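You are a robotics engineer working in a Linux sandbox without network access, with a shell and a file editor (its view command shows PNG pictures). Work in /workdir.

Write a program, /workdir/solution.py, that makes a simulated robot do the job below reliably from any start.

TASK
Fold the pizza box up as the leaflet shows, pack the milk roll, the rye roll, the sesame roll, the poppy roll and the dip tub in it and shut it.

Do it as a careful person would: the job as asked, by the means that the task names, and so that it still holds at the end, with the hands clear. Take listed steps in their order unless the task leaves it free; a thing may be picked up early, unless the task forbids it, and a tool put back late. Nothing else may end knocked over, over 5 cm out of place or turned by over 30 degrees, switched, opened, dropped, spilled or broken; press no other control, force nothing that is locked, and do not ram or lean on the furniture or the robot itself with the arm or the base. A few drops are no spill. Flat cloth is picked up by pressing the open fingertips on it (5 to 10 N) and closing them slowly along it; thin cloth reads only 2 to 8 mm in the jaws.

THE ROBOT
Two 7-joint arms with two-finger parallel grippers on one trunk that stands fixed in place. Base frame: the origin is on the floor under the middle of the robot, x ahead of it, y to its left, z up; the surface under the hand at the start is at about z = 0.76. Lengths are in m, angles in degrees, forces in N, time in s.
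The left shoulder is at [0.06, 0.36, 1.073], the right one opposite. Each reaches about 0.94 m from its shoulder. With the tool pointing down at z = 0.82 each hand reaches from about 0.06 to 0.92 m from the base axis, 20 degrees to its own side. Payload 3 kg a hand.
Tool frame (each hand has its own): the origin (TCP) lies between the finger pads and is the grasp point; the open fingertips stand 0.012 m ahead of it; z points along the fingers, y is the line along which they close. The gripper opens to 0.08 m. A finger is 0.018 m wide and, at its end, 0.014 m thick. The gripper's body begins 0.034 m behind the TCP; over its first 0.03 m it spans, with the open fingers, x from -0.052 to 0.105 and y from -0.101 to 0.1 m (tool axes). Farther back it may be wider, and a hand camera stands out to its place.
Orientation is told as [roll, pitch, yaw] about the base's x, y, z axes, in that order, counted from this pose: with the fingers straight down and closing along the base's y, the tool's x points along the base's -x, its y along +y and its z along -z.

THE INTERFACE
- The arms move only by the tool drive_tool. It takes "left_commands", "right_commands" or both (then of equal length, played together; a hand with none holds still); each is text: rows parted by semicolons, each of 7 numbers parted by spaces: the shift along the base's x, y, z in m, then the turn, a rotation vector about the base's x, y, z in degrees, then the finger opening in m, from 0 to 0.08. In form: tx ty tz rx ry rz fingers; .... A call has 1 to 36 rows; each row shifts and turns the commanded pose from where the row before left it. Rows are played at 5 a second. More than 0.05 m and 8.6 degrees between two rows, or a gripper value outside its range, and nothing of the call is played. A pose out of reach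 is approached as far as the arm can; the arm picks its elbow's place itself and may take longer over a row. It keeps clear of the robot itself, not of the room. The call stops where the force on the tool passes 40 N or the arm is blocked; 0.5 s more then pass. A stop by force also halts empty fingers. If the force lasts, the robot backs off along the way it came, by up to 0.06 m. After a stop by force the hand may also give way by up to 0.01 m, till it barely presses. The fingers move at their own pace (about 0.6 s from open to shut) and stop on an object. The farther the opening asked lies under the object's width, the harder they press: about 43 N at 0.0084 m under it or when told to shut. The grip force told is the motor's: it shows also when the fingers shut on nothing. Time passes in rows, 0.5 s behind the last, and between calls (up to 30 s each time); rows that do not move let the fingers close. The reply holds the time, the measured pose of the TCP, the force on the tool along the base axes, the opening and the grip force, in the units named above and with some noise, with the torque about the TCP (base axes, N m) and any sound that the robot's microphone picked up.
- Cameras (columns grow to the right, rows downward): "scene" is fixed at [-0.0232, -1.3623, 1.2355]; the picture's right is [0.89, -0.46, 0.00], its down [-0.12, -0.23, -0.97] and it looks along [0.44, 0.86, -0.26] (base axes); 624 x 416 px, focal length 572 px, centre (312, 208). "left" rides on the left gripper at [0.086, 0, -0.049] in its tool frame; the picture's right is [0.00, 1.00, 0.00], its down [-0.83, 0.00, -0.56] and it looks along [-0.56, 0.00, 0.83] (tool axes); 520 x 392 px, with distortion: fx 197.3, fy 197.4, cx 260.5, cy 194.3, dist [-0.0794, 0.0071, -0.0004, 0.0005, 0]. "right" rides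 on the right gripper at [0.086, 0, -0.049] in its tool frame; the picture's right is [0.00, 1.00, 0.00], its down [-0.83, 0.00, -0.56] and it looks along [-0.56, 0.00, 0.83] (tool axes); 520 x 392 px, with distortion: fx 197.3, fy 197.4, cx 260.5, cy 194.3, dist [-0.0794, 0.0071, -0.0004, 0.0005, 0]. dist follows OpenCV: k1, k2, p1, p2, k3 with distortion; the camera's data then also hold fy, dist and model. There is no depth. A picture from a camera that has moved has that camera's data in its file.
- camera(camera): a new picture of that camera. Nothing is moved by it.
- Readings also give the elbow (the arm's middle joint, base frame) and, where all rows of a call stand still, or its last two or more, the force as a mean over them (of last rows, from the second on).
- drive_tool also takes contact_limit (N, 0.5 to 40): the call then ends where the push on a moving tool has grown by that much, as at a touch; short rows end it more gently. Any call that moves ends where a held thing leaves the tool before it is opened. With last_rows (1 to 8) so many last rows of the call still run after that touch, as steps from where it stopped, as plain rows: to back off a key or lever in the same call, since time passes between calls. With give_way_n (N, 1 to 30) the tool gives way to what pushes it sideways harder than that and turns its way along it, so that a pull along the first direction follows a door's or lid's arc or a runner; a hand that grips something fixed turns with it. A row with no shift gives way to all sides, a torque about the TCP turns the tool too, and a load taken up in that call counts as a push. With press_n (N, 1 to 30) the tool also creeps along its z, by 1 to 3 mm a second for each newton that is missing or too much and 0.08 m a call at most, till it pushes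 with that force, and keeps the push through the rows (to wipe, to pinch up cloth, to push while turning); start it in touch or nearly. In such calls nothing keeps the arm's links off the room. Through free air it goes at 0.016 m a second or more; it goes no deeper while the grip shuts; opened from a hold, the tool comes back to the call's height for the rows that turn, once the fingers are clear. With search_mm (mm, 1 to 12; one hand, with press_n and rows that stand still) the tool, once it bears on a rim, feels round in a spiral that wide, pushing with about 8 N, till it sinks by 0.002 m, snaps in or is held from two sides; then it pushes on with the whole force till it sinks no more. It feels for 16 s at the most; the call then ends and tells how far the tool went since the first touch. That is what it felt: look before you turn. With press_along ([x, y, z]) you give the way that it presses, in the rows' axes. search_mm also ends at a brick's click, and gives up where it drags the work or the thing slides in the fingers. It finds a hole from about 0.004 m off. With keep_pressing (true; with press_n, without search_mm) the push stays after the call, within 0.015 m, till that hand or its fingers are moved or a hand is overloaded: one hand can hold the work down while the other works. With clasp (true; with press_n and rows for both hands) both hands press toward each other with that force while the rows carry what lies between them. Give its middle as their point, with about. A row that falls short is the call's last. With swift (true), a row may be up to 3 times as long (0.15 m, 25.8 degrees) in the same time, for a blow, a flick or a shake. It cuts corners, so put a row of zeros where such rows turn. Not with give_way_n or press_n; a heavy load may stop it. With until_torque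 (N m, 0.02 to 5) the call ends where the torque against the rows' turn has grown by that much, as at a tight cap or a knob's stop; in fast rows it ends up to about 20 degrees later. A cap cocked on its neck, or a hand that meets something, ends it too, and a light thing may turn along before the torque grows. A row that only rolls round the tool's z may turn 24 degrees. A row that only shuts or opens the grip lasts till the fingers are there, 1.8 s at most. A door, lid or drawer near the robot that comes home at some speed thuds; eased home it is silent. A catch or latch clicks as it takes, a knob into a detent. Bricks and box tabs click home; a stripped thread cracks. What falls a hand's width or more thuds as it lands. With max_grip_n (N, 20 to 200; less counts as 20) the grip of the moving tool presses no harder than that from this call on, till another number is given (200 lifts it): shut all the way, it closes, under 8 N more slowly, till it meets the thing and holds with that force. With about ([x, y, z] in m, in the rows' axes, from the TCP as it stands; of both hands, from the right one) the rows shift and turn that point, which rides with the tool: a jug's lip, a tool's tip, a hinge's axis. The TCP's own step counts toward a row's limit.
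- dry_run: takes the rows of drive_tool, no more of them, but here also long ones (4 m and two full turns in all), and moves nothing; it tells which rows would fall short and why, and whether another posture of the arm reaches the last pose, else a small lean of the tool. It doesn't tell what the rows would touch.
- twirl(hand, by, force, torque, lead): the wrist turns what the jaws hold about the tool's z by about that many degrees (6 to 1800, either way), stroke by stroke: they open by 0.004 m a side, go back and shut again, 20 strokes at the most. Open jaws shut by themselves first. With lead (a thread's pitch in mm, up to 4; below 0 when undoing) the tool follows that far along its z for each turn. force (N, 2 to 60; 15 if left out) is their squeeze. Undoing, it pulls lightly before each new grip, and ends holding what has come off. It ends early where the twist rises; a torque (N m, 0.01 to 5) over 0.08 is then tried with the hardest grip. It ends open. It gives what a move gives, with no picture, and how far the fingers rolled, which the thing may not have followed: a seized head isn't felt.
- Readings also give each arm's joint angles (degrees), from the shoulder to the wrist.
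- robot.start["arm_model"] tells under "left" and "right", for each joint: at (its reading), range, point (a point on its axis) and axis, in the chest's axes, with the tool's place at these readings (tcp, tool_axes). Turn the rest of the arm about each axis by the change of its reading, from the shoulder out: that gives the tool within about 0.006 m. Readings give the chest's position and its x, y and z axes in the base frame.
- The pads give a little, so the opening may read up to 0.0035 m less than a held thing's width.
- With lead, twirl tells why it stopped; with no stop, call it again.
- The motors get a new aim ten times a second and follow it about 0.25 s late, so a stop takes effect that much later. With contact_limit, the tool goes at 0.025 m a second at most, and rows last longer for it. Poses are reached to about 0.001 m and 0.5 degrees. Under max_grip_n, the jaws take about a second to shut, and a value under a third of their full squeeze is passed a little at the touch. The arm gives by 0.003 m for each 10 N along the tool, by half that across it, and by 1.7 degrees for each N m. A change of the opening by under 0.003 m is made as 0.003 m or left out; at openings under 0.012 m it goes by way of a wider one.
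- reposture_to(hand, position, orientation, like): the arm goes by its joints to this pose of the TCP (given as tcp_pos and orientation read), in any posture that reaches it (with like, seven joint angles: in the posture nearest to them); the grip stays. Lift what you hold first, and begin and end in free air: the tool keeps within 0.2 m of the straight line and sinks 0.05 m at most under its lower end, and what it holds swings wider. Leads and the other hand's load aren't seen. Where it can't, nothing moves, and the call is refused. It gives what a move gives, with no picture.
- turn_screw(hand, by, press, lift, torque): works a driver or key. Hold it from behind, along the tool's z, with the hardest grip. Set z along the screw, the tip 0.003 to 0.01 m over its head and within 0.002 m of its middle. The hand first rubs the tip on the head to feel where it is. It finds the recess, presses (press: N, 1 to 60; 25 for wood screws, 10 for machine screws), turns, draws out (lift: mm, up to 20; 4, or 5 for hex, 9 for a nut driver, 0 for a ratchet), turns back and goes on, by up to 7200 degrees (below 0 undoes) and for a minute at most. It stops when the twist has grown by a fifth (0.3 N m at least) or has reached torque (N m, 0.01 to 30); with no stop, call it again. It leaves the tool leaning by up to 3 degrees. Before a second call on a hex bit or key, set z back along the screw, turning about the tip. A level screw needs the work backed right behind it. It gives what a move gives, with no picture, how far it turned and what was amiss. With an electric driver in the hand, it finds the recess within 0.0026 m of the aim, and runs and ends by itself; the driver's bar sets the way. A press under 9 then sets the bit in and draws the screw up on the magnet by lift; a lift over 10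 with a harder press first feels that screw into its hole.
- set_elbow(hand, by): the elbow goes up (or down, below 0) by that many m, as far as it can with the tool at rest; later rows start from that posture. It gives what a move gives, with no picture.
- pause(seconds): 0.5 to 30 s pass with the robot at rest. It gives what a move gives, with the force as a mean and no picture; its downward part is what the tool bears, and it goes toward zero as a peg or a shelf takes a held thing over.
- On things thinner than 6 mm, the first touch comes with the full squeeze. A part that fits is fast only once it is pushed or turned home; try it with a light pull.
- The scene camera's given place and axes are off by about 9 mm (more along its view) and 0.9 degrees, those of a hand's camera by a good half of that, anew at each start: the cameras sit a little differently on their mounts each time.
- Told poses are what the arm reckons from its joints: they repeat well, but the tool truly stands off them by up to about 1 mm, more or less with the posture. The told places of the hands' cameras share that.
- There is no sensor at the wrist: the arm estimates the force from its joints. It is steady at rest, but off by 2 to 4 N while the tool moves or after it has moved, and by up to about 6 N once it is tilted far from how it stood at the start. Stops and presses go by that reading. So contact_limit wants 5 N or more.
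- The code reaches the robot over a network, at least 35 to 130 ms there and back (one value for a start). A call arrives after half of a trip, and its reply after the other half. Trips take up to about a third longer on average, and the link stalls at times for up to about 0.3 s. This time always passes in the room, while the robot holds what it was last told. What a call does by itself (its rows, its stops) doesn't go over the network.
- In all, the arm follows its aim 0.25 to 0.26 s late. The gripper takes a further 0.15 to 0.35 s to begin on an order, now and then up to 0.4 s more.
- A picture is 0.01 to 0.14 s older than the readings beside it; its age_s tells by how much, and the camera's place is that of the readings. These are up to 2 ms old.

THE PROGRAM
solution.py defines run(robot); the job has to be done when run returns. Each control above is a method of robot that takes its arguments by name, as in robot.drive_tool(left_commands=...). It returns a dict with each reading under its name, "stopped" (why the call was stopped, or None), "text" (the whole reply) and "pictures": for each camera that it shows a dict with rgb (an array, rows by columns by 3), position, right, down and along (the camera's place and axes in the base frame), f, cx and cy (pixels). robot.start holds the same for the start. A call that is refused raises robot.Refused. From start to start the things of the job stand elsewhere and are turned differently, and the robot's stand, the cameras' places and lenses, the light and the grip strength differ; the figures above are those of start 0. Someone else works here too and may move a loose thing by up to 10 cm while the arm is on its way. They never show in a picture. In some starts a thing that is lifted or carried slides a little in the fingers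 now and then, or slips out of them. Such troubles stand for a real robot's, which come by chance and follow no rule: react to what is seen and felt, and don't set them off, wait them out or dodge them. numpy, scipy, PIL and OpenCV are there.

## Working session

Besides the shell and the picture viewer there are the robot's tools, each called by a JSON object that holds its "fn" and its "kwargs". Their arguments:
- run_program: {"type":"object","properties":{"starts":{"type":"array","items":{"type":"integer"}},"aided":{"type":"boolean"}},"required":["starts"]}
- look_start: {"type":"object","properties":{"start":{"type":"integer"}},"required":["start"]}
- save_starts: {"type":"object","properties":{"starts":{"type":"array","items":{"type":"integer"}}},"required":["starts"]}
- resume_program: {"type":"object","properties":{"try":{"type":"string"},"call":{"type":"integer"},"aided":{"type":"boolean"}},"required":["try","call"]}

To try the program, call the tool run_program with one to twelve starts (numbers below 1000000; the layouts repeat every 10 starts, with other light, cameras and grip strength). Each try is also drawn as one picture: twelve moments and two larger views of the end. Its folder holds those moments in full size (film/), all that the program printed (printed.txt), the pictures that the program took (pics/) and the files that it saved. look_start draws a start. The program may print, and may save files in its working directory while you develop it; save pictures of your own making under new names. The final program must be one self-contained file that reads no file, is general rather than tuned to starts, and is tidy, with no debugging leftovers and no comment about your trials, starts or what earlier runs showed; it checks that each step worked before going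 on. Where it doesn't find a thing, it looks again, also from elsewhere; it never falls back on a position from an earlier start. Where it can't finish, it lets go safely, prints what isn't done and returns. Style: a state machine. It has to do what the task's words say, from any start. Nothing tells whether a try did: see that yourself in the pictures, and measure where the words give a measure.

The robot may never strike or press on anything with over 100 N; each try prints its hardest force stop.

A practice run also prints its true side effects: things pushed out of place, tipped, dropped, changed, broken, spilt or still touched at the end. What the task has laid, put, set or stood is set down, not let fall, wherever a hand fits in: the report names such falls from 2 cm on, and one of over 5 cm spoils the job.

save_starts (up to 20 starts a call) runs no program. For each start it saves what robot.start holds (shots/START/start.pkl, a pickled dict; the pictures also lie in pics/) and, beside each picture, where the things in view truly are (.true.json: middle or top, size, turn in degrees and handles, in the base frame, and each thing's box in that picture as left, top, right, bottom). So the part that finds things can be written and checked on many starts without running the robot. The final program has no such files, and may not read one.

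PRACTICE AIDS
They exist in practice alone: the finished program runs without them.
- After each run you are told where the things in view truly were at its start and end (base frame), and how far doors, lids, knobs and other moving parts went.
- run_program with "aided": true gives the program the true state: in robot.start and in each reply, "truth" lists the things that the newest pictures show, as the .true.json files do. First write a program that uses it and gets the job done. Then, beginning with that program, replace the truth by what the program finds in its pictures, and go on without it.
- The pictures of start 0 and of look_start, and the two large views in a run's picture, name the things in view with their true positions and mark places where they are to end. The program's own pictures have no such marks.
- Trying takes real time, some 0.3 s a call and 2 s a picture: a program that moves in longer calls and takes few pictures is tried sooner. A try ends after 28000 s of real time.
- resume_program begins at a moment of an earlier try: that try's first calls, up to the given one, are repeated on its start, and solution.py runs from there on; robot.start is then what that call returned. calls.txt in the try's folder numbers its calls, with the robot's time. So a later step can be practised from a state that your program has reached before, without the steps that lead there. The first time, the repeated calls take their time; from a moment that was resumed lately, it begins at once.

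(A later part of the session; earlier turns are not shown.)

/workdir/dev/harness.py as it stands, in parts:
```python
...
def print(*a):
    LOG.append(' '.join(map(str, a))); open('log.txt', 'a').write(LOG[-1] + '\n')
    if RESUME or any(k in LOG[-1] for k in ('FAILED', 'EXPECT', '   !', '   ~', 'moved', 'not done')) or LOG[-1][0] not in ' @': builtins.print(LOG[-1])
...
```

{"fn": "run_program", "kwargs": {"starts": [1050,1051,1052,1053,1054,1055,1056,1057,1058,1059], "aided": true}}

```text
start 1050: the program ran to its end; ended at 801 s after 438 calls; force stops 0; side effects: none; picture: runs/099_start1050/film.png
truly, at the start (base frame, m): pizza box middle [0.604, -0.255, 0.761], turned -178.0 degrees; milk roll middle [0.475, 0.112, 0.782], turned -80.0 degrees; pizza box inside top [0.604, -0.256, 0.763], turned -178.0 degrees; rye roll middle [0.489, 0.03, 0.781], turned -55.0 degrees; sesame roll middle [0.56, 0.127, 0.781], turned -30.0 degrees; poppy roll middle [0.574, 0.044, 0.781], turned -5.0 degrees; dip tub middle [0.669, 0.04, 0.773], turned -88.0 degrees; bread board middle [0.525, 0.078, 0.764], turned -80.0 degrees; pizza box right side middle [0.486, -0.258, 0.761], turned to 0.0 degrees (shut 90.0, open 0.0); pizza box front wall middle [0.6, -0.131, 0.761], turned to -0.0 degrees (shut 90.0, open 0.0); pizza box right front ear middle [0.482, -0.136, 0.761], turned to -0.0 degrees (shut 90.0, open 0.0); pizza box wall top middle [0.599, -0.101, 0.761], turned to -0.0 degrees (shut 90.0, open 0.0); pizza box leaflet middle [0.829, 0.158, 0.893], turned -79.0 degrees; pizza box inner wall middle [0.598, -0.072, 0.761], turned to -0.0 degrees (shut 90.0, open 0.0); pizza box left side middle [0.722, -0.251, 0.761], turned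 to 0.0 degrees (shut 90.0, open 0.0); pizza box back wall middle [0.608, -0.378, 0.761], turned to -0.0 degrees (shut 90.0, open 0.0)
truly, at the end (base frame, m): pizza box wall top middle [0.517, -0.042, 0.815], turned to 87.8 degrees (shut 90.0, open 0.0); pizza box lid middle [0.518, -0.142, 0.813], turned to 93.2 degrees (shut 90.0, open 0.0); pizza box lid flap middle [0.517, -0.05, 0.79], turned to 86.6 degrees (shut 90.0, open 0.0); pizza box inner wall middle [0.517, -0.045, 0.789], turned to 91.4 degrees (shut 90.0, open 0.0); pizza box front wall middle [0.517, -0.038, 0.788], turned to 89.5 degrees (shut 90.0, open 0.0); pizza box right side middle [0.426, -0.136, 0.788], turned to 89.8 degrees (shut 90.0, open 0.0); pizza box left side middle [0.609, -0.135, 0.788], turned to 89.9 degrees (shut 90.0, open 0.0); pizza box back wall middle [0.518, -0.233, 0.788], turned to 87.7 degrees (shut 90.0, open 0.0); bread board middle [0.525, 0.078, 0.764], turned -80.0 degrees; pizza box leaflet middle [0.829, 0.158, 0.893], turned -79.0 degrees
truly, parts that move: pizza box right side turns from 90 (shut) to 0 (open) degrees: 0 at the start, 0 to 155.3 on the way, 89.8 at the end; pizza box front wall turns from 90 (shut) to 0 (open) degrees: -0 at the start, -0.4 to 90.5 on the way, 89.5 at the end; pizza box right front ear turns from 90 (shut) to 0 (open) degrees: -0 at the start, -52.5 to 162.8 on the way, 89.6 at the end; pizza box wall top turns from 90 (shut) to 0 (open) degrees: -0 at the start, -0 to 97.3 on the way, 87.8 at the end; pizza box inner wall turns from 90 (shut) to 0 (open) degrees: -0 at the start, -0 to 110.2 on the way, 91.4 at the end; pizza box left side turns from 90 (shut) to 0 (open) degrees: 0 at the start, -0.1 to 156.6 on the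 way, 89.9 at the end; pizza box back wall turns from 90 (shut) to 0 (open) degrees: -0 at the start, -0.1 to 90.5 on the way, 87.7 at the end; pizza box left front ear turns from 90 (shut) to 0 (open) degrees: -0 at the start, -64.1 to 162.9 on the way, 89.6 at the end

start 1051: the program ran to its end; ended at 781 s after 432 calls; force stops 0; side effects: none; picture: runs/099_start1051/film.png
truly, at the start (base frame, m): pizza box middle [0.627, -0.153, 0.761], turned 165.0 degrees; milk roll middle [0.487, 0.222, 0.782], turned -90.0 degrees; pizza box inside top [0.627, -0.155, 0.763], turned 165.0 degrees; rye roll middle [0.487, 0.138, 0.781], turned -65.0 degrees; sesame roll middle [0.573, 0.222, 0.781], turned -40.0 degrees; poppy roll middle [0.573, 0.138, 0.781], turned -15.0 degrees; dip tub middle [0.671, 0.11, 0.773], turned -81.0 degrees; bread board middle [0.53, 0.18, 0.764], turned -90.0 degrees; pizza box left side middle [0.741, -0.183, 0.761], turned to 0.0 degrees (shut 90.0, open 0.0); pizza box back wall middle [0.596, -0.273, 0.761], turned to -0.0 degrees (shut 90.0, open 0.0); pizza box left back ear middle [0.711, -0.302, 0.761], turned to 0.0 degrees (shut 90.0, open 0.0); pizza box leaflet middle [0.83, 0.26, 0.893], turned -75.0 degrees; pizza box front wall middle [0.658, -0.034, 0.761], turned to -0.0 degrees (shut 90.0, open 0.0); pizza box left front ear middle [0.772, -0.064, 0.761], turned to -0.0 degrees (shut 90.0, open 0.0); pizza box right side middle [0.513, -0.124, 0.761], turned to 0.0 degrees (shut 90.0, open 0.0); pizza box wall top middle [0.665, -0.005, 0.761], turned to -0.0 degrees (shut 90.0, open 0.0)
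truly, at the end (base frame, m): pizza box wall top middle [0.517, -0.011, 0.815], turned to 88.5 degrees (shut 90.0, open 0.0); pizza box lid middle [0.517, -0.111, 0.813], turned to 93.1 degrees (shut 90.0, open 0.0); pizza box lid flap middle [0.517, -0.019, 0.79], turned to 86.7 degrees (shut 90.0, open 0.0); pizza box inner wall middle [0.517, -0.015, 0.789], turned to 90.7 degrees (shut 90.0, open 0.0); pizza box front wall middle [0.517, -0.007, 0.788], turned to 89.5 degrees (shut 90.0, open 0.0); pizza box right lid wing middle [0.43, -0.108, 0.792], turned to 92.0 degrees (shut 90.0, open 0.0); pizza box right side middle [0.425, -0.104, 0.788], turned to 89.6 degrees (shut 90.0, open 0.0); pizza box left lid wing middle [0.603, -0.108, 0.792], turned to 91.7 degrees (shut 90.0, open 0.0); pizza box left side middle [0.608, -0.104, 0.788], turned to 90.0 degrees (shut 90.0, open 0.0); pizza box back wall middle [0.516, -0.202, 0.788], turned to 87.7 degrees (shut 90.0, open 0.0); bread board middle [0.53, 0.18, 0.764], turned -90.0 degrees
truly, parts that move: pizza box left side turns from 90 (shut) to 0 (open) degrees: 0 at the start, -0.1 to 156.3 on the way, 90 at the end; pizza box back wall turns from 90 (shut) to 0 (open) degrees: -0 at the start, -0.1 to 90.5 on the way, 87.7 at the end; pizza box left back ear turns from 90 (shut) to 0 (open) degrees: 0 at the start, -54.6 to 162.8 on the way, 89.5 at the end; pizza box front wall turns from 90 (shut) to 0 (open) degrees: -0 at the start, -0.4 to 90.5 on the way, 89.5 at the end; pizza box left front ear turns from 90 (shut) to 0 (open) degrees: -0 at the start, -63 to 162.7 on the way, 89.6 at the end; pizza box right side turns from 90 (shut) to 0 (open) degrees: 0 at the start, 0 to 155.5 on the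 way, 89.6 at the end; pizza box wall top turns from 90 (shut) to 0 (open) degrees: -0 at the start, -0 to 97.9 on the way, 88.5 at the end; pizza box right back ear turns from 90 (shut) to 0 (open) degrees: 0 at the start, -60.4 to 162.4 on the way, 89.5 at the end

start 1052: the program ran to its end; ended at 801 s after 432 calls; force stops 0; side effects: none; picture: runs/099_start1052/film.png
truly, at the start (base frame, m): pizza box middle [0.549, -0.22, 0.761], turned -157.0 degrees; milk roll middle [0.437, 0.172, 0.782], turned -90.0 degrees; pizza box inside top [0.55, -0.221, 0.763], turned -157.0 degrees; rye roll middle [0.437, 0.088, 0.781], turned -65.0 degrees; sesame roll middle [0.523, 0.172, 0.781], turned -40.0 degrees; poppy roll middle [0.523, 0.088, 0.781], turned -15.0 degrees; dip tub middle [0.62, 0.086, 0.773], turned -82.0 degrees; pizza box left side middle [0.658, -0.173, 0.761], turned to 0.0 degrees (shut 90.0, open 0.0); pizza box back wall middle [0.598, -0.333, 0.761], turned to -0.0 degrees (shut 90.0, open 0.0); pizza box front wall middle [0.501, -0.107, 0.761], turned to -0.0 degrees (shut 90.0, open 0.0); pizza box right side middle [0.441, -0.266, 0.761], turned to 0.0 degrees (shut 90.0, open 0.0); pizza box wall top middle [0.489, -0.079, 0.761], turned to -0.0 degrees (shut 90.0, open 0.0); pizza box left back ear middle [0.706, -0.286, 0.761], turned to 0.0 degrees (shut 90.0, open 0.0); pizza box left front ear middle [0.609, -0.061, 0.761], turned to -0.0 degrees (shut 90.0, open 0.0); pizza box right back ear middle [0.489, -0.379, 0.761], turned to 0.0 degrees (shut 90.0, open 0.0); pizza box right front ear middle [0.392, -0.154, 0.761], turned to -0.0 degrees (shut 90.0, open 0.0)
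truly, at the end (base frame, m): pizza box wall top middle [0.508, -0.011, 0.815], turned to 88.3 degrees (shut 90.0, open 0.0); pizza box lid middle [0.508, -0.112, 0.814], turned to 92.9 degrees (shut 90.0, open 0.0); pizza box lid flap middle [0.508, -0.02, 0.791], turned to 86.8 degrees (shut 90.0, open 0.0); pizza box inner wall middle [0.508, -0.015, 0.789], turned to 90.9 degrees (shut 90.0, open 0.0); pizza box front wall middle [0.508, -0.008, 0.788], turned to 89.5 degrees (shut 90.0, open 0.0); pizza box right lid wing middle [0.421, -0.108, 0.793], turned to 91.0 degrees (shut 90.0, open 0.0); pizza box right side middle [0.416, -0.105, 0.788], turned to 89.4 degrees (shut 90.0, open 0.0); pizza box left lid wing middle [0.594, -0.109, 0.793], turned to 91.0 degrees (shut 90.0, open 0.0); pizza box left side middle [0.599, -0.105, 0.788], turned to 90.0 degrees (shut 90.0, open 0.0); pizza box back wall middle [0.507, -0.202, 0.788], turned to 87.6 degrees (shut 90.0, open 0.0); bread board middle [0.48, 0.13, 0.764], turned -90.0 degrees; pizza box leaflet middle [0.78, 0.21, 0.893], turned -75.0 degrees
truly, parts that move: pizza box left side turns from 90 (shut) to 0 (open) degrees: 0 at the start, -0.1 to 156.4 on the way, 90 at the end; pizza box back wall turns from 90 (shut) to 0 (open) degrees: -0 at the start, -0.1 to 90.5 on the way, 87.6 at the end; pizza box front wall turns from 90 (shut) to 0 (open) degrees: -0 at the start, -0.5 to 90.5 on the way, 89.5 at the end; pizza box right side turns from 90 (shut) to 0 (open) degrees: 0 at the start, 0 to 155.3 on the way, 89.4 at the end; pizza box wall top turns from 90 (shut) to 0 (open) degrees: -0 at the start, -0 to 97.8 on the way, 88.3 at the end; pizza box left back ear turns from 90 (shut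) to 0 (open) degrees: 0 at the start, -55 to 162.2 on the way, 89.5 at the end; pizza box left front ear turns from 90 (shut) to 0 (open) degrees: -0 at the start, -63.3 to 163.2 on the way, 89.6 at the end; pizza box right back ear turns from 90 (shut) to 0 (open) degrees: 0 at the start, -59.7 to 162.1 on the way, 89.5 at the end

start 1053: the program ran to its end; ended at 809 s after 444 calls; force stops 0; side effects: none; picture: runs/099_start1053/film.png
truly, at the start (base frame, m): pizza box middle [0.608, -0.288, 0.761], turned -171.0 degrees; milk roll middle [0.47, 0.145, 0.782], turned -77.0 degrees; pizza box inside top [0.608, -0.29, 0.763], turned -171.0 degrees; rye roll middle [0.488, 0.063, 0.781], turned -52.0 degrees; sesame roll middle [0.554, 0.164, 0.781], turned -27.0 degrees; poppy roll middle [0.572, 0.082, 0.781], turned -2.0 degrees; dip tub middle [0.671, 0.062, 0.773], turned -99.0 degrees; pizza box right front ear middle [0.472, -0.186, 0.761], turned to -0.0 degrees (shut 90.0, open 0.0); pizza box right side middle [0.491, -0.307, 0.761], turned to 0.0 degrees (shut 90.0, open 0.0); pizza box leaflet middle [0.83, 0.16, 0.893], turned -75.0 degrees; pizza box front wall middle [0.588, -0.167, 0.761], turned to -0.0 degrees (shut 90.0, open 0.0); pizza box wall top middle [0.583, -0.137, 0.761], turned to -0.0 degrees (shut 90.0, open 0.0); pizza box inner wall middle [0.579, -0.108, 0.761], turned to -0.0 degrees (shut 90.0, open 0.0); pizza box right back ear middle [0.511, -0.428, 0.761], turned to 0.0 degrees (shut 90.0, open 0.0); bread board middle [0.521, 0.114, 0.764], turned -77.0 degrees; pizza box back wall middle [0.628, -0.41, 0.761], turned to -0.0 degrees (shut 90.0, open 0.0)
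truly, at the end (base frame, m): pizza box wall top middle [0.518, -0.021, 0.815], turned to 86.8 degrees (shut 90.0, open 0.0); pizza box lid middle [0.518, -0.121, 0.813], turned to 93.1 degrees (shut 90.0, open 0.0); pizza box lid flap middle [0.518, -0.029, 0.79], turned to 86.7 degrees (shut 90.0, open 0.0); pizza box inner wall middle [0.518, -0.024, 0.789], turned to 92.4 degrees (shut 90.0, open 0.0); pizza box front wall middle [0.518, -0.017, 0.788], turned to 89.5 degrees (shut 90.0, open 0.0); pizza box right lid wing middle [0.432, -0.118, 0.792], turned to 90.9 degrees (shut 90.0, open 0.0); pizza box right side middle [0.427, -0.114, 0.788], turned to 89.8 degrees (shut 90.0, open 0.0); pizza box left lid wing middle [0.605, -0.118, 0.792], turned to 91.2 degrees (shut 90.0, open 0.0); pizza box left side middle [0.61, -0.114, 0.788], turned to 90.0 degrees (shut 90.0, open 0.0); pizza box back wall middle [0.518, -0.212, 0.788], turned to 87.7 degrees (shut 90.0, open 0.0); bread board middle [0.521, 0.114, 0.764], turned -77.0 degrees; pizza box leaflet middle [0.83, 0.16, 0.893], turned -75.0 degrees
truly, parts that move: pizza box right front ear turns from 90 (shut) to 0 (open) degrees: -0 at the start, -52.5 to 162.1 on the way, 89.6 at the end; pizza box right side turns from 90 (shut) to 0 (open) degrees: 0 at the start, 0 to 155.4 on the way, 89.8 at the end; pizza box front wall turns from 90 (shut) to 0 (open) degrees: -0 at the start, -0.1 to 90.5 on the way, 89.5 at the end; pizza box wall top turns from 90 (shut) to 0 (open) degrees: -0 at the start, -0.1 to 97.9 on the way, 86.8 at the end; pizza box inner wall turns from 90 (shut) to 0 (open) degrees: -0 at the start, -0 to 108.9 on the way, 92.4 at the end; pizza box right back ear turns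 from 90 (shut) to 0 (open) degrees: 0 at the start, -60.2 to 161.2 on the way, 89.5 at the end; pizza box back wall turns from 90 (shut) to 0 (open) degrees: -0 at the start, -0.1 to 90.5 on the way, 87.7 at the end; pizza box left front ear turns from 90 (shut) to 0 (open) degrees: -0 at the start, -64.5 to 162.8 on the way, 89.6 at the end

start 1054: the program ran to its end; ended at 849 s after 471 calls; force stops 0; side effects: none; picture: runs/099_start1054/film.png
truly, at the start (base frame, m): pizza box middle [0.563, -0.32, 0.761], turned -164.0 degrees; milk roll middle [0.487, 0.072, 0.782], turned -90.0 degrees; pizza box inside top [0.564, -0.322, 0.763], turned -164.0 degrees; rye roll middle [0.487, -0.012, 0.781], turned -65.0 degrees; sesame roll middle [0.573, 0.072, 0.781], turned -40.0 degrees; poppy roll middle [0.573, -0.012, 0.781], turned -15.0 degrees; dip tub middle [0.666, -0.011, 0.773], turned -77.0 degrees; pizza box back wall middle [0.596, -0.439, 0.761], turned to -0.0 degrees (shut 90.0, open 0.0); pizza box right back ear middle [0.483, -0.47, 0.761], turned to 0.0 degrees (shut 90.0, open 0.0); pizza box right side middle [0.449, -0.352, 0.761], turned to 0.0 degrees (shut 90.0, open 0.0); pizza box lid middle [0.628, -0.552, 0.761], turned to 0.0 degrees (shut 90.0, open 0.0); pizza box right lid wing middle [0.525, -0.585, 0.761], turned to 0.0 degrees (shut 90.0, open 0.0); pizza box left back ear middle [0.71, -0.406, 0.761], turned to 0.0 degrees (shut 90.0, open 0.0); pizza box left side middle [0.677, -0.288, 0.761], turned to 0.0 degrees (shut 90.0, open 0.0); pizza box leaflet middle [0.83, 0.11, 0.893], turned -75.0 degrees; pizza box front wall middle [0.53, -0.201, 0.761], turned to -0.0 degrees (shut 90.0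, open 0.0)
truly, at the end (base frame, m): pizza box wall top middle [0.517, -0.089, 0.815], turned to 86.2 degrees (shut 90.0, open 0.0); pizza box lid middle [0.516, -0.19, 0.814], turned to 92.7 degrees (shut 90.0, open 0.0); pizza box lid flap middle [0.517, -0.097, 0.791], turned to 87.1 degrees (shut 90.0, open 0.0); pizza box inner wall middle [0.517, -0.093, 0.789], turned to 93.0 degrees (shut 90.0, open 0.0); pizza box front wall middle [0.517, -0.086, 0.788], turned to 89.5 degrees (shut 90.0, open 0.0); pizza box left lid wing middle [0.602, -0.187, 0.793], turned to 92.2 degrees (shut 90.0, open 0.0); pizza box right side middle [0.425, -0.182, 0.788], turned to 89.8 degrees (shut 90.0, open 0.0); pizza box left side middle [0.608, -0.183, 0.788], turned to 90.0 degrees (shut 90.0, open 0.0); pizza box back wall middle [0.515, -0.28, 0.788], turned to 87.6 degrees (shut 90.0, open 0.0); bread board middle [0.53, 0.03, 0.764], turned -90.0 degrees; pizza box leaflet middle [0.83, 0.11, 0.893], turned -75.0 degrees
truly, parts that move: pizza box back wall turns from 90 (shut) to 0 (open) degrees: -0 at the start, -0.1 to 90.5 on the way, 87.6 at the end; pizza box right back ear turns from 90 (shut) to 0 (open) degrees: 0 at the start, -60 to 163.4 on the way, 89.5 at the end; pizza box right side turns from 90 (shut) to 0 (open) degrees: 0 at the start, 0 to 155.3 on the way, 89.8 at the end; pizza box lid turns from 90 (shut) to 0 (open) degrees: 0 at the start, -2.3 to 92.7 on the way, 92.7 at the end; pizza box right lid wing turns from 90 (shut) to 0 (open) degrees: 0 at the start, 0 to 172 on the way, 94.1 at the end; pizza box left back ear turns from 90 (shut) to 0 (open) degrees: 0 at the start, -55.3 to 163.3 on the way, 89.5 at the end; pizza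 box left side turns from 90 (shut) to 0 (open) degrees: 0 at the start, -0.1 to 156.6 on the way, 90 at the end; pizza box front wall turns from 90 (shut) to 0 (open) degrees: -0 at the start, -0.4 to 90.5 on the way, 89.5 at the end
   ! 311 stow stopped in row 6 (left hand): the held thing left the tool; the commanded pose is now the 
   moved poppy roll [-77.  30.] 0.008 hand z 0.12
   ! 409 stow stopped in row 5 (left hand): the held thing left the tool; the commanded pose is now the 
   moved dip tub [159. 132.] 0.0 hand z 0.125

start 1055: the program ran to its end; ended at 810 s after 435 calls; force stops 0; side effects: none; picture: runs/099_start1055/film.png
truly, at the start (base frame, m): pizza box middle [0.717, -0.247, 0.761], turned -176.0 degrees; milk roll middle [0.582, 0.175, 0.782], turned -87.0 degrees; pizza box inside top [0.717, -0.248, 0.763], turned -176.0 degrees; rye roll middle [0.587, 0.092, 0.781], turned -62.0 degrees; sesame roll middle [0.668, 0.18, 0.781], turned -37.0 degrees; poppy roll middle [0.672, 0.096, 0.781], turned -12.0 degrees; dip tub middle [0.775, 0.09, 0.773], turned -90.0 degrees; pizza box right back ear middle [0.608, -0.378, 0.761], turned to 0.0 degrees (shut 90.0, open 0.0); pizza box right side middle [0.599, -0.256, 0.761], turned to 0.0 degrees (shut 90.0, open 0.0); bread board middle [0.627, 0.136, 0.764], turned -87.0 degrees; pizza box back wall middle [0.726, -0.37, 0.761], turned to -0.0 degrees (shut 90.0, open 0.0); pizza box right lid wing middle [0.627, -0.499, 0.761], turned to 0.0 degrees (shut 90.0, open 0.0); pizza box right front ear middle [0.59, -0.133, 0.761], turned to -0.0 degrees (shut 90.0, open 0.0); pizza box lid middle [0.735, -0.487, 0.761], turned to 0.0 degrees (shut 90.0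, open 0.0); pizza box front wall middle [0.707, -0.124, 0.761], turned to -0.0 degrees (shut 90.0, open 0.0); pizza box leaflet middle [0.93, 0.21, 0.893], turned -75.0 degrees
truly, at the end (base frame, m): pizza box wall top middle [0.619, -0.011, 0.815], turned to 87.4 degrees (shut 90.0, open 0.0); pizza box lid middle [0.617, -0.111, 0.813], turned to 93.1 degrees (shut 90.0, open 0.0); pizza box lid flap middle [0.619, -0.019, 0.79], turned to 86.6 degrees (shut 90.0, open 0.0); pizza box inner wall middle [0.619, -0.014, 0.789], turned to 91.8 degrees (shut 90.0, open 0.0); pizza box front wall middle [0.619, -0.007, 0.788], turned to 89.5 degrees (shut 90.0, open 0.0); pizza box right lid wing middle [0.531, -0.107, 0.792], turned to 91.9 degrees (shut 90.0, open 0.0); pizza box right side middle [0.526, -0.103, 0.788], turned to 90.2 degrees (shut 90.0, open 0.0); pizza box left lid wing middle [0.704, -0.109, 0.792], turned to 92.5 degrees (shut 90.0, open 0.0); pizza box left side middle [0.709, -0.105, 0.788], turned to 89.8 degrees (shut 90.0, open 0.0); pizza box back wall middle [0.616, -0.202, 0.788], turned to 87.7 degrees (shut 90.0, open 0.0); bread board middle [0.627, 0.136, 0.764], turned -87.0 degrees; pizza box leaflet middle [0.93, 0.21, 0.893], turned -75.0 degrees
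truly, parts that move: pizza box right back ear turns from 90 (shut) to 0 (open) degrees: 0 at the start, -60.1 to 162.5 on the way, 89.5 at the end; pizza box right side turns from 90 (shut) to 0 (open) degrees: 0 at the start, 0 to 155.3 on the way, 90.2 at the end; pizza box back wall turns from 90 (shut) to 0 (open) degrees: -0 at the start, -0.1 to 90.5 on the way, 87.7 at the end; pizza box right lid wing turns from 90 (shut) to 0 (open) degrees: 0 at the start, 0 to 172 on the way, 91.9 at the end; pizza box right front ear turns from 90 (shut) to 0 (open) degrees: -0 at the start, -52.2 to 164.4 on the way, 89.6 at the end; pizza box lid turns from 90 (shut) to 0 (open) degrees: 0 at the start, -2.8 to 93.1 on the way, 93.1 at the end; pizza box front wall turns from 90 (shut) to 0 (open) degrees: -0 at the start, -0.5 to 90.5 on the way, 89.5 at the end; pizza box left back ear turns from 90 (shut) to 0 (open) degrees: 0 at the start, -54.9 to 163.8 on the way, 89.5 at the end

start 1056: the program ran to its end; ended at 800 s after 424 calls; force stops 0; side effects: none; picture: runs/099_start1056/film.png
truly, at the start (base frame, m): pizza box middle [0.552, -0.187, 0.761], turned 150.0 degrees; milk roll middle [0.435, 0.242, 0.782], turned -88.0 degrees; pizza box inside top [0.551, -0.189, 0.763], turned 150.0 degrees; rye roll middle [0.439, 0.158, 0.781], turned -63.0 degrees; sesame roll middle [0.521, 0.246, 0.781], turned -38.0 degrees; poppy roll middle [0.525, 0.162, 0.781], turned -13.0 degrees; dip tub middle [0.625, 0.14, 0.773], turned -90.0 degrees; pizza box left front ear middle [0.715, -0.139, 0.761], turned to -0.0 degrees (shut 90.0, open 0.0); pizza box left side middle [0.655, -0.246, 0.761], turned to 0.0 degrees (shut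 90.0, open 0.0); pizza box front wall middle [0.613, -0.08, 0.761], turned to -0.0 degrees (shut 90.0, open 0.0); bread board middle [0.48, 0.202, 0.764], turned -88.0 degrees; pizza box wall top middle [0.628, -0.054, 0.761], turned to -0.0 degrees (shut 90.0, open 0.0); pizza box leaflet middle [0.78, 0.26, 0.893], turned -75.0 degrees; pizza box inner wall middle [0.642, -0.028, 0.761], turned to -0.0 degrees (shut 90.0, open 0.0); pizza box left back ear middle [0.595, -0.352, 0.761], turned to 0.0 degrees (shut 90.0, open 0.0); pizza box right front ear middle [0.51, -0.023, 0.761], turned to -0.0 degrees (shut 90.0, open 0.0)
truly, at the end (base frame, m): pizza box wall top middle [0.506, -0.01, 0.815], turned to 86.9 degrees (shut 90.0, open 0.0); pizza box lid middle [0.506, -0.11, 0.813], turned to 93.0 degrees (shut 90.0, open 0.0); pizza box lid flap middle [0.506, -0.018, 0.79], turned to 86.7 degrees (shut 90.0, open 0.0); pizza box inner wall middle [0.506, -0.014, 0.789], turned to 92.3 degrees (shut 90.0, open 0.0); pizza box front wall middle [0.506, -0.006, 0.788], turned to 89.5 degrees (shut 90.0, open 0.0); pizza box right lid wing middle [0.42, -0.107, 0.792], turned to 91.9 degrees (shut 90.0, open 0.0); pizza box right side middle [0.414, -0.103, 0.788], turned to 89.6 degrees (shut 90.0, open 0.0); pizza box left lid wing middle [0.593, -0.107, 0.792], turned to 91.4 degrees (shut 90.0, open 0.0); pizza box left side middle [0.598, -0.103, 0.788], turned to 89.9 degrees (shut 90.0, open 0.0); pizza box back wall middle [0.506, -0.201, 0.788], turned to 87.7 degrees (shut 90.0, open 0.0); bread board middle [0.48, 0.202, 0.764], turned -88.0 degrees; pizza box leaflet middle [0.78, 0.26, 0.893], turned -75.0 degrees
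truly, parts that move: pizza box left front ear turns from 90 (shut) to 0 (open) degrees: -0 at the start, -64.4 to 163.2 on the way, 89.6 at the end; pizza box left side turns from 90 (shut) to 0 (open) degrees: 0 at the start, -0.1 to 156.7 on the way, 89.9 at the end; pizza box front wall turns from 90 (shut) to 0 (open) degrees: -0 at the start, -0.4 to 90.4 on the way, 89.5 at the end; pizza box wall top turns from 90 (shut) to 0 (open) degrees: -0 at the start, -0 to 97.6 on the way, 86.9 at the end; pizza box inner wall turns from 90 (shut) to 0 (open) degrees: -0 at the start, -0 to 108.7 on the way, 92.3 at the end; pizza box left back ear turns from 90 (shut) to 0 (open) degrees: 0 at the start, -55.4 to 163 on the way, 89.5 at the end; pizza box right front ear turns from 90 (shut) to 0 (open) degrees: -0 at the start, -52.5 to 161.7 on the way, 89.6 at the end; pizza box back wall turns from 90 (shut) to 0 (open) degrees: -0 at the start, -0.1 to 90.5 on the way, 87.7 at the end
   ! 287 stow stopped in row 1 (left hand): the held thing left the tool; the commanded pose is now the

start 1057: the program ran to its end; ended at 796 s after 433 calls; force stops 0; side effects: none; picture: runs/099_start1057/film.png
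truly, at the start (base frame, m): pizza box middle [0.586, -0.151, 0.761], turned -171.0 degrees; milk roll middle [0.487, 0.222, 0.782], turned -90.0 degrees; pizza box inside top [0.586, -0.153, 0.763], turned -171.0 degrees; rye roll middle [0.487, 0.138, 0.781], turned -65.0 degrees; sesame roll middle [0.573, 0.222, 0.781], turned -40.0 degrees; poppy roll middle [0.573, 0.138, 0.781], turned -15.0 degrees; dip tub middle [0.667, 0.129, 0.773], turned -85.0 degrees; pizza box leaflet middle [0.819, 0.257, 0.893], turned -80.0 degrees; bread board middle [0.53, 0.18, 0.764], turned -90.0 degrees; pizza box right side middle [0.47, -0.171, 0.761], turned to 0.0 degrees (shut 90.0, open 0.0); pizza box inner wall middle [0.556, 0.029, 0.761], turned to -0.0 degrees (shut 90.0, open 0.0); pizza box front wall middle [0.566, -0.03, 0.761], turned to -0.0 degrees (shut 90.0, open 0.0); pizza box left side middle [0.703, -0.132, 0.761], turned to 0.0 degrees (shut 90.0, open 0.0); pizza box back wall middle [0.606, -0.273, 0.761], turned to -0.0 degrees (shut 90.0, open 0.0); pizza box wall top middle [0.561, 0.0, 0.761], turned to -0.0 degrees (shut 90.0, open 0.0); pizza box right front ear middle [0.45, -0.05, 0.761], turned to -0.0 degrees (shut 90.0, open 0.0)
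truly, at the end (base frame, m): pizza box wall top middle [0.519, -0.012, 0.815], turned to 88.1 degrees (shut 90.0, open 0.0); pizza box lid middle [0.518, -0.112, 0.814], turned to 92.9 degrees (shut 90.0, open 0.0); pizza box lid flap middle [0.519, -0.02, 0.791], turned to 86.9 degrees (shut 90.0, open 0.0); pizza box inner wall middle [0.519, -0.015, 0.789], turned to 91.1 degrees (shut 90.0, open 0.0); pizza box front wall middle [0.519, -0.008, 0.788], turned to 89.5 degrees (shut 90.0, open 0.0); pizza box right lid wing middle [0.431, -0.109, 0.793], turned to 89.3 degrees (shut 90.0, open 0.0); pizza box right side middle [0.427, -0.105, 0.788], turned to 89.7 degrees (shut 90.0, open 0.0); pizza box left lid wing middle [0.605, -0.109, 0.793], turned to 90.3 degrees (shut 90.0, open 0.0); pizza box left side middle [0.61, -0.105, 0.788], turned to 89.8 degrees (shut 90.0, open 0.0); pizza box back wall middle [0.518, -0.203, 0.788], turned to 87.6 degrees (shut 90.0, open 0.0); bread board middle [0.53, 0.18, 0.764], turned -90.0 degrees
truly, parts that move: pizza box right side turns from 90 (shut) to 0 (open) degrees: 0 at the start, 0 to 155.3 on the way, 89.7 at the end; pizza box inner wall turns from 90 (shut) to 0 (open) degrees: -0 at the start, -0 to 109.7 on the way, 91.1 at the end; pizza box front wall turns from 90 (shut) to 0 (open) degrees: -0 at the start, -0.5 to 90.5 on the way, 89.5 at the end; pizza box left side turns from 90 (shut) to 0 (open) degrees: 0 at the start, -0.1 to 156.5 on the way, 89.8 at the end; pizza box back wall turns from 90 (shut) to 0 (open) degrees: -0 at the start, -0.1 to 90.5 on the way, 87.6 at the end; pizza box wall top turns from 90 (shut) to 0 (open) degrees: -0 at the start, -0 to 97.5 on the way, 88.1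 at the end; pizza box right front ear turns from 90 (shut) to 0 (open) degrees: -0 at the start, -53 to 162.1 on the way, 89.6 at the end; pizza box left front ear turns from 90 (shut) to 0 (open) degrees: -0 at the start, -63.8 to 163 on the way, 89.6 at the end

start 1058: the program ran to its end; ended at 804 s after 431 calls; force stops 0; side effects: none; picture: runs/099_start1058/film.png
truly, at the start (base frame, m): pizza box middle [0.614, -0.148, 0.761], turned -175.0 degrees; milk roll middle [0.479, 0.215, 0.782], turned -83.0 degrees; pizza box inside top [0.614, -0.15, 0.763], turned -175.0 degrees; rye roll middle [0.49, 0.132, 0.781], turned -58.0 degrees; sesame roll middle [0.564, 0.226, 0.781], turned -33.0 degrees; poppy roll middle [0.575, 0.143, 0.781], turned -8.0 degrees; dip tub middle [0.668, 0.147, 0.773], turned -91.0 degrees; pizza box front wall middle [0.603, -0.025, 0.761], turned to -0.0 degrees (shut 90.0, open 0.0); pizza box left side middle [0.731, -0.139, 0.761], turned to 0.0 degrees (shut 90.0, open 0.0); bread board middle [0.527, 0.179, 0.764], turned -83.0 degrees; pizza box right side middle [0.496, -0.158, 0.761], turned to 0.0 degrees (shut 90.0, open 0.0); pizza box wall top middle [0.601, 0.004, 0.761], turned to -0.0 degrees (shut 90.0, open 0.0); pizza box leaflet middle [0.83, 0.26, 0.893], turned -75.0 degrees; pizza box back wall middle [0.624, -0.271, 0.761], turned to -0.0 degrees (shut 90.0, open 0.0); pizza box left front ear middle [0.721, -0.017, 0.761], turned to -0.0 degrees (shut 90.0, open 0.0); pizza box inner wall middle [0.599, 0.034, 0.761], turned to -0.0 degrees (shut 90.0, open 0.0)
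truly, at the end (base frame, m): pizza box wall top middle [0.517, -0.013, 0.815], turned to 88.2 degrees (shut 90.0, open 0.0); pizza box lid middle [0.517, -0.113, 0.813], turned to 93.3 degrees (shut 90.0, open 0.0); pizza box lid flap middle [0.517, -0.021, 0.789], turned to 86.5 degrees (shut 90.0, open 0.0); pizza box inner wall middle [0.517, -0.016, 0.789], turned to 91.0 degrees (shut 90.0, open 0.0); pizza box front wall middle [0.517, -0.009, 0.788], turned to 89.5 degrees (shut 90.0, open 0.0); pizza box right lid wing middle [0.431, -0.111, 0.792], turned to 92.9 degrees (shut 90.0, open 0.0); pizza box right side middle [0.426, -0.107, 0.788], turned to 90.0 degrees (shut 90.0, open 0.0); pizza box left lid wing middle [0.603, -0.109, 0.792], turned to 92.8 degrees (shut 90.0, open 0.0); pizza box left side middle [0.609, -0.105, 0.788], turned to 89.9 degrees (shut 90.0, open 0.0); pizza box back wall middle [0.518, -0.204, 0.788], turned to 87.7 degrees (shut 90.0, open 0.0); bread board middle [0.527, 0.179, 0.764], turned -83.0 degrees
truly, parts that move: pizza box front wall turns from 90 (shut) to 0 (open) degrees: -0 at the start, -0.4 to 90.5 on the way, 89.5 at the end; pizza box left side turns from 90 (shut) to 0 (open) degrees: 0 at the start, -0.1 to 156.7 on the way, 89.9 at the end; pizza box right side turns from 90 (shut) to 0 (open) degrees: 0 at the start, 0 to 155.4 on the way, 90 at the end; pizza box wall top turns from 90 (shut) to 0 (open) degrees: -0 at the start, -0 to 97.6 on the way, 88.2 at the end; pizza box back wall turns from 90 (shut) to 0 (open) degrees: -0 at the start, -0.1 to 90.5 on the way, 87.7 at the end; pizza box left front ear turns from 90 (shut) to 0 (open) degrees: -0 at the start, -64.2 to 162.6 on the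 way, 89.6 at the end; pizza box inner wall turns from 90 (shut) to 0 (open) degrees: -0 at the start, -0 to 109.6 on the way, 91 at the end; pizza box right front ear turns from 90 (shut) to 0 (open) degrees: -0 at the start, -52.8 to 163.7 on the way, 89.6 at the end

start 1059: the program ran to its end; ended at 809 s after 448 calls; force stops 0; side effects: none; picture: runs/099_start1059/film.png
truly, at the start (base frame, m): pizza box middle [0.676, -0.15, 0.761], turned -165.0 degrees; milk roll middle [0.584, 0.204, 0.782], turned -92.0 degrees; pizza box inside top [0.676, -0.152, 0.763], turned -165.0 degrees; rye roll middle [0.581, 0.12, 0.781], turned -67.0 degrees; sesame roll middle [0.67, 0.201, 0.781], turned -42.0 degrees; poppy roll middle [0.667, 0.117, 0.781], turned -17.0 degrees; dip tub middle [0.766, 0.132, 0.773], turned -91.0 degrees; bread board middle [0.626, 0.161, 0.764], turned -92.0 degrees; pizza box right back ear middle [0.595, -0.3, 0.761], turned to 0.0 degrees (shut 90.0, open 0.0); pizza box right side middle [0.562, -0.182, 0.761], turned to 0.0 degrees (shut 90.0, open 0.0); pizza box back wall middle [0.709, -0.269, 0.761], turned to -0.0 degrees (shut 90.0, open 0.0); pizza box right lid wing middle [0.637, -0.415, 0.761], turned to 0.0 degrees (shut 90.0, open 0.0); pizza box lid middle [0.74, -0.383, 0.761], turned to 0.0 degrees (shut 90.0, open 0.0); pizza box right front ear middle [0.529, -0.063, 0.761], turned to -0.0 degrees (shut 90.0, open 0.0); pizza box left back ear middle [0.822, -0.237, 0.761], turned to 0.0 degrees (shut 90.0, open 0.0); pizza box left side middle [0.79, -0.119, 0.761], turned to 0.0 degrees (shut 90.0, open 0.0)
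truly, at the end (base frame, m): pizza box wall top middle [0.618, -0.009, 0.815], turned to 87.1 degrees (shut 90.0, open 0.0); pizza box lid middle [0.617, -0.11, 0.814], turned to 92.9 degrees (shut 90.0, open 0.0); pizza box lid flap middle [0.618, -0.018, 0.791], turned to 86.8 degrees (shut 90.0, open 0.0); pizza box inner wall middle [0.618, -0.013, 0.789], turned to 92.1 degrees (shut 90.0, open 0.0); pizza box front wall middle [0.618, -0.006, 0.788], turned to 89.5 degrees (shut 90.0, open 0.0); pizza box right lid wing middle [0.531, -0.106, 0.793], turned to 92.5 degrees (shut 90.0, open 0.0); pizza box right side middle [0.525, -0.102, 0.788], turned to 89.6 degrees (shut 90.0, open 0.0); pizza box left lid wing middle [0.703, -0.108, 0.793], turned to 93.4 degrees (shut 90.0, open 0.0); pizza box left side middle [0.708, -0.104, 0.788], turned to 89.9 degrees (shut 90.0, open 0.0); pizza box back wall middle [0.616, -0.201, 0.788], turned to 87.7 degrees (shut 90.0, open 0.0); bread board middle [0.626, 0.161, 0.764], turned -92.0 degrees
truly, parts that move: pizza box right back ear turns from 90 (shut) to 0 (open) degrees: 0 at the start, -59.9 to 162.4 on the way, 89.5 at the end; pizza box right side turns from 90 (shut) to 0 (open) degrees: 0 at the start, 0 to 155.4 on the way, 89.6 at the end; pizza box back wall turns from 90 (shut) to 0 (open) degrees: -0 at the start, -0.1 to 90.5 on the way, 87.7 at the end; pizza box right lid wing turns from 90 (shut) to 0 (open) degrees: 0 at the start, 0 to 172 on the way, 92.5 at the end; pizza box lid turns from 90 (shut) to 0 (open) degrees: 0 at the start, -2.5 to 92.9 on the way, 92.9 at the end; pizza box right front ear turns from 90 (shut) to 0 (open) degrees: -0 at the start, -52.9 to 161.9 on the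 way, 89.6 at the end; pizza box left back ear turns from 90 (shut) to 0 (open) degrees: 0 at the start, -55 to 160.8 on the way, 89.5 at the end; pizza box left side turns from 90 (shut) to 0 (open) degrees: 0 at the start, -0.1 to 156.4 on the way, 89.9 at the end
```

```bash
cd /workdir && sed -n '/find_good/,$p' runs/099_start1054/log.txt | cut -c1-150; echo; sed -n '/find_good/,$p' runs/099_start1056/log.txt | cut -c1-150 | head -30
```

```text
@257 find_good
@258 grasp
   see 260 milk roll [0. 2.] yaw 0 floor 0.008/0.008 
   see 263 milk roll [1. 3.] yaw 4 floor 0.008/0.008 
   feel 50.5 50.1/0.2 50.1/0.1 50.1/0.1 50.1/0.0 50.1/0.0 50.1/0.1 = 0.05
   feel 48.9 50.1/0.0 50.1/0.0 50.1/0.0 50.1/0.1 50.1/0.0 50.1/0.0 = 0.03
   - 279 grasp stopped in row 4 (left hand): the held thing left the tool; the commanded pose is now the 
   feel 47.3 47.4/0.4 47.4/1.5 47.4/0.6 47.4/1.0 47.4/0.7 47.4/0.9 = 0.80
@285 stow
@291 grasp
   see 293 milk roll [0. 2.] yaw 1 floor 0.003/0.003 lies [ 3. -1.] tilt 0
@293 find_good
@294 grasp
   see 296 rye roll [-0.  1.] yaw 1 floor 0.008/0.008 
   see 299 rye roll [0. 1.] yaw -3 floor 0.008/0.008 
   feel 50.5 51.9/4.8 51.9/4.7 51.9/5.0 51.9/4.7 51.9/4.9 51.9/4.7 = 4.83
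@306 stow
   ! 311 stow stopped in row 6 (left hand): the held thing left the tool; the commanded pose is now the 
@313 grasp
   see 315 rye roll [0. 1.] yaw 0 floor 0.003/0.003 lies [2. 1.] tilt 0
@315 find_good
@316 grasp
   see 318 sesame roll [-0.  2.] yaw 3 floor 0.008/0.008 
   see 321 sesame roll [-0.  2.] yaw -1 floor 0.008/0.008 
   feel 50.5 50.1/0.0 50.1/0.1 50.1/0.0 50.1/0.0 50.1/0.0 50.1/0.0 = 0.00
   feel 48.9 50.1/0.0 50.1/0.0 50.1/0.0 50.1/0.0 50.1/0.1 50.1/0.0 = 0.03
   - 337 grasp stopped in row 4 (left hand): the held thing left the tool; the commanded pose is now the 
   feel 47.3 47.4/0.8 47.4/0.8 47.4/0.7 47.4/0.4 47.4/0.7 47.4/0.7 = 0.62
   - 345 grasp stopped in row 4 (left hand): the held thing left the tool; the commanded pose is now the 
   feel 45.7 45.9/1.3 45.9/1.8 45.9/1.5 45.9/1.6 45.9/1.7 45.9/1.1 = 1.48
@351 stow
@357 grasp
   see 359 sesame roll [0. 1.] yaw -5 floor 0.003/0.003 lies [-0. -0.] tilt 0
@359 find_good
@360 grasp
   moved poppy roll [-77.  30.] 0.008 hand z 0.12
   see 362 poppy roll [1. 1.] yaw 1 floor 0.008/0.008 
   see 365 poppy roll [0. 2.] yaw -3 floor 0.008/0.008 
   feel 50.5 50.7/0.0 50.7/0.0 50.7/0.0 50.7/0.1 50.7/0.1 50.7/0.1 = 0.08
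   feel 48.9 48.9/0.3 48.9/0.4 48.9/0.4 48.9/0.2 48.9/0.1 48.9/0.3 = 0.25
   - 381 grasp stopped in row 4 (left hand): the held thing left the tool; the commanded pose is now the 
   feel 47.3 47.4/0.7 47.1/0.7 47.1/1.5 47.4/0.7 47.1/0.6 47.4/0.6 = 0.85
@387 stow
@393 grasp
   see 395 poppy roll [-0.  2.] yaw -3 floor 0.003/0.003 lies [ 1. -2.] tilt 0
@395 find_good
@396 grasp
   see 398 dip tub [1. 1.] yaw -25 floor 0.000/0.000 
   see 401 dip tub [0. 1.] yaw -10 floor 0.000/0.000 
   feel 50.5 51.9/18.6 51.9/18.3 51.9/17.9 51.9/18.0 51.9/18.5 51.9/18.0 = 18.10
@408 stow
   ! 409 stow stopped in row 5 (left hand): the held thing left the tool; the commanded pose is now the 
@415 grasp
   moved dip tub [159. 132.] 0.0 hand z 0.125
   see 417 dip tub None 
@417 find_good
   see 420 dip tub None 
   see 422 dip tub [-1.  1.] yaw -25 floor 0.000/0.000 
@422 grasp
   see 424 dip tub [0. 1.] yaw -44 floor 0.000/0.000 
   see 427 dip tub [-1.  1.] yaw -21 floor 0.000/0.000 
   feel 50.5 52.2/18.3 52.2/17.6 52.2/18.3 52.2/18.4 52.2/17.9 52.2/18.2 = 18.20
@434 stow
@440 grasp
   see 442 dip tub [1. 1.] yaw -31 floor 0.003/0.003 lies [ 0. -0.] tilt 0
@442 find_good
@442 raise_lid
   look 447 (0.510 -0.184 0.0) err -0.5 1.1 -0.4 277/323 | bw 20/? lid 0/-2
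@453 tuck_flap
@462 press_lid
   look 471 (0.516 -0.182 -1.0) err 0.0 1.2 0.5 344/417 | bw 89/? lid 89/93

@259 find_good
@260 grasp
   see 262 milk roll [-0. -0.] yaw -2 floor 0.008/0.008 
   see 265 milk roll [2. 0.] yaw 2 floor 0.008/0.008 
   feel 50.5 50.9/0.1 50.9/0.0 50.9/0.2 50.9/0.0 50.9/0.0 50.9/0.1 = 0.08
   feel 48.9 49.1/0.1 49.1/0.3 49.1/0.6 49.1/0.4 49.1/0.5 49.1/0.4 = 0.47
   feel 47.3 47.4/1.0 47.4/0.6 47.4/1.0 47.4/0.9 47.4/0.7 47.4/0.5 = 0.77
@286 stow
   ! 287 stow stopped in row 1 (left hand): the held thing left the tool; the commanded pose is now the 
@293 grasp
   see 295 milk roll [ 1. -0.] yaw -2 floor 0.003/0.003 lies [1. 1.] tilt 0
@295 find_good
@296 grasp
   see 298 rye roll [-0. -0.] yaw -1 floor 0.008/0.008 
   see 301 rye roll [-1. -0.] yaw -1 floor 0.008/0.008 
   feel 50.5 51.8/5.1 51.8/4.8 51.8/4.6 51.8/4.7 51.8/5.2 51.8/4.7 = 4.80
@308 stow
@314 grasp
   see 316 rye roll [0. 0.] yaw -1 floor 0.003/0.003 lies [ 0. -1.] tilt 0
@316 find_good
@317 grasp
   see 319 sesame roll [-1. -1.] yaw 4 floor 0.008/0.008 
   see 322 sesame roll [ 2. -1.] yaw 4 floor 0.008/0.008 
   - 324 grasp stopped in row 4 (left hand): the held thing left the tool; the commanded pose is now the 
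   feel 50.5 51.3/1.9 43.7/6.9 50.6/1.1 50.5/1.3 50.5/1.0 50.5/0.7 = 1.03
@330 stow
@336 grasp
   see 338 sesame roll [0. 0.] yaw 7 floor 0.003/0.003 lies [-1. -1.] tilt 0
@338 find_good
@339 grasp
```

View /workdir/runs/099_start1054/film.png

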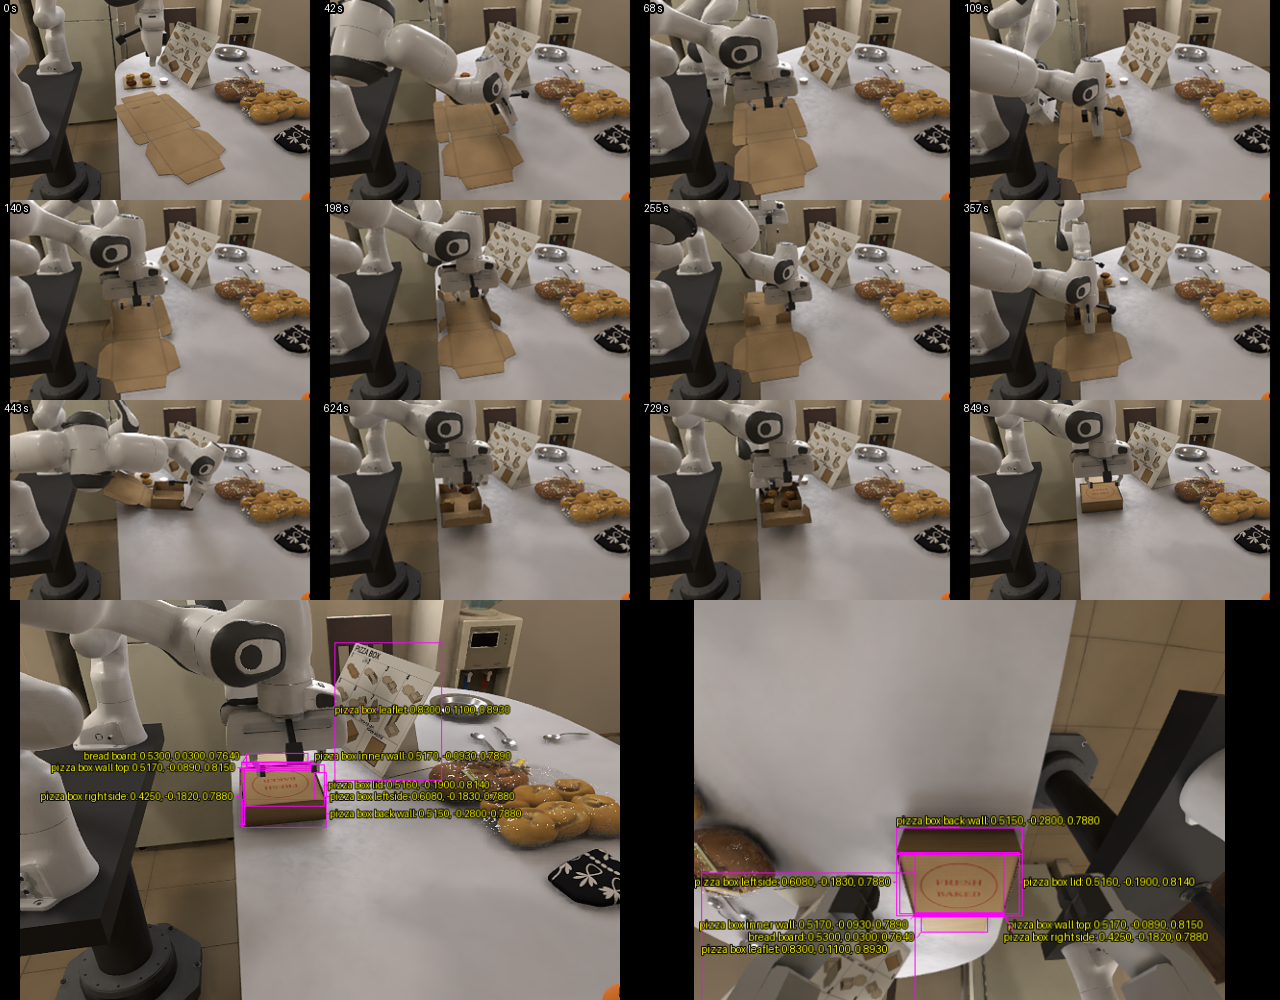

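```bash
cd /workdir; grep -h "feel" runs/0[7-9]*/log.txt | python -c "
import sys,re
n=0;bad=[]
for l in sys.stdin:
    p=re.findall(r'([\d.]+)/([\d.]+)',l); a=float(l.split()[1]); n+=1
    ws=[float(w) for w,f in p]
    if min(ws)<a-2.2: bad.append(l.strip())
print(n,len(bad)); print('\n'.join(bad[-25:]))"
```

```text
  File "<string>", line 7, in <module>
    if min(ws)<a-2.2: bad.append(l.strip())
       ~~~^^^^
ValueError: min() iterable argument is empty
```

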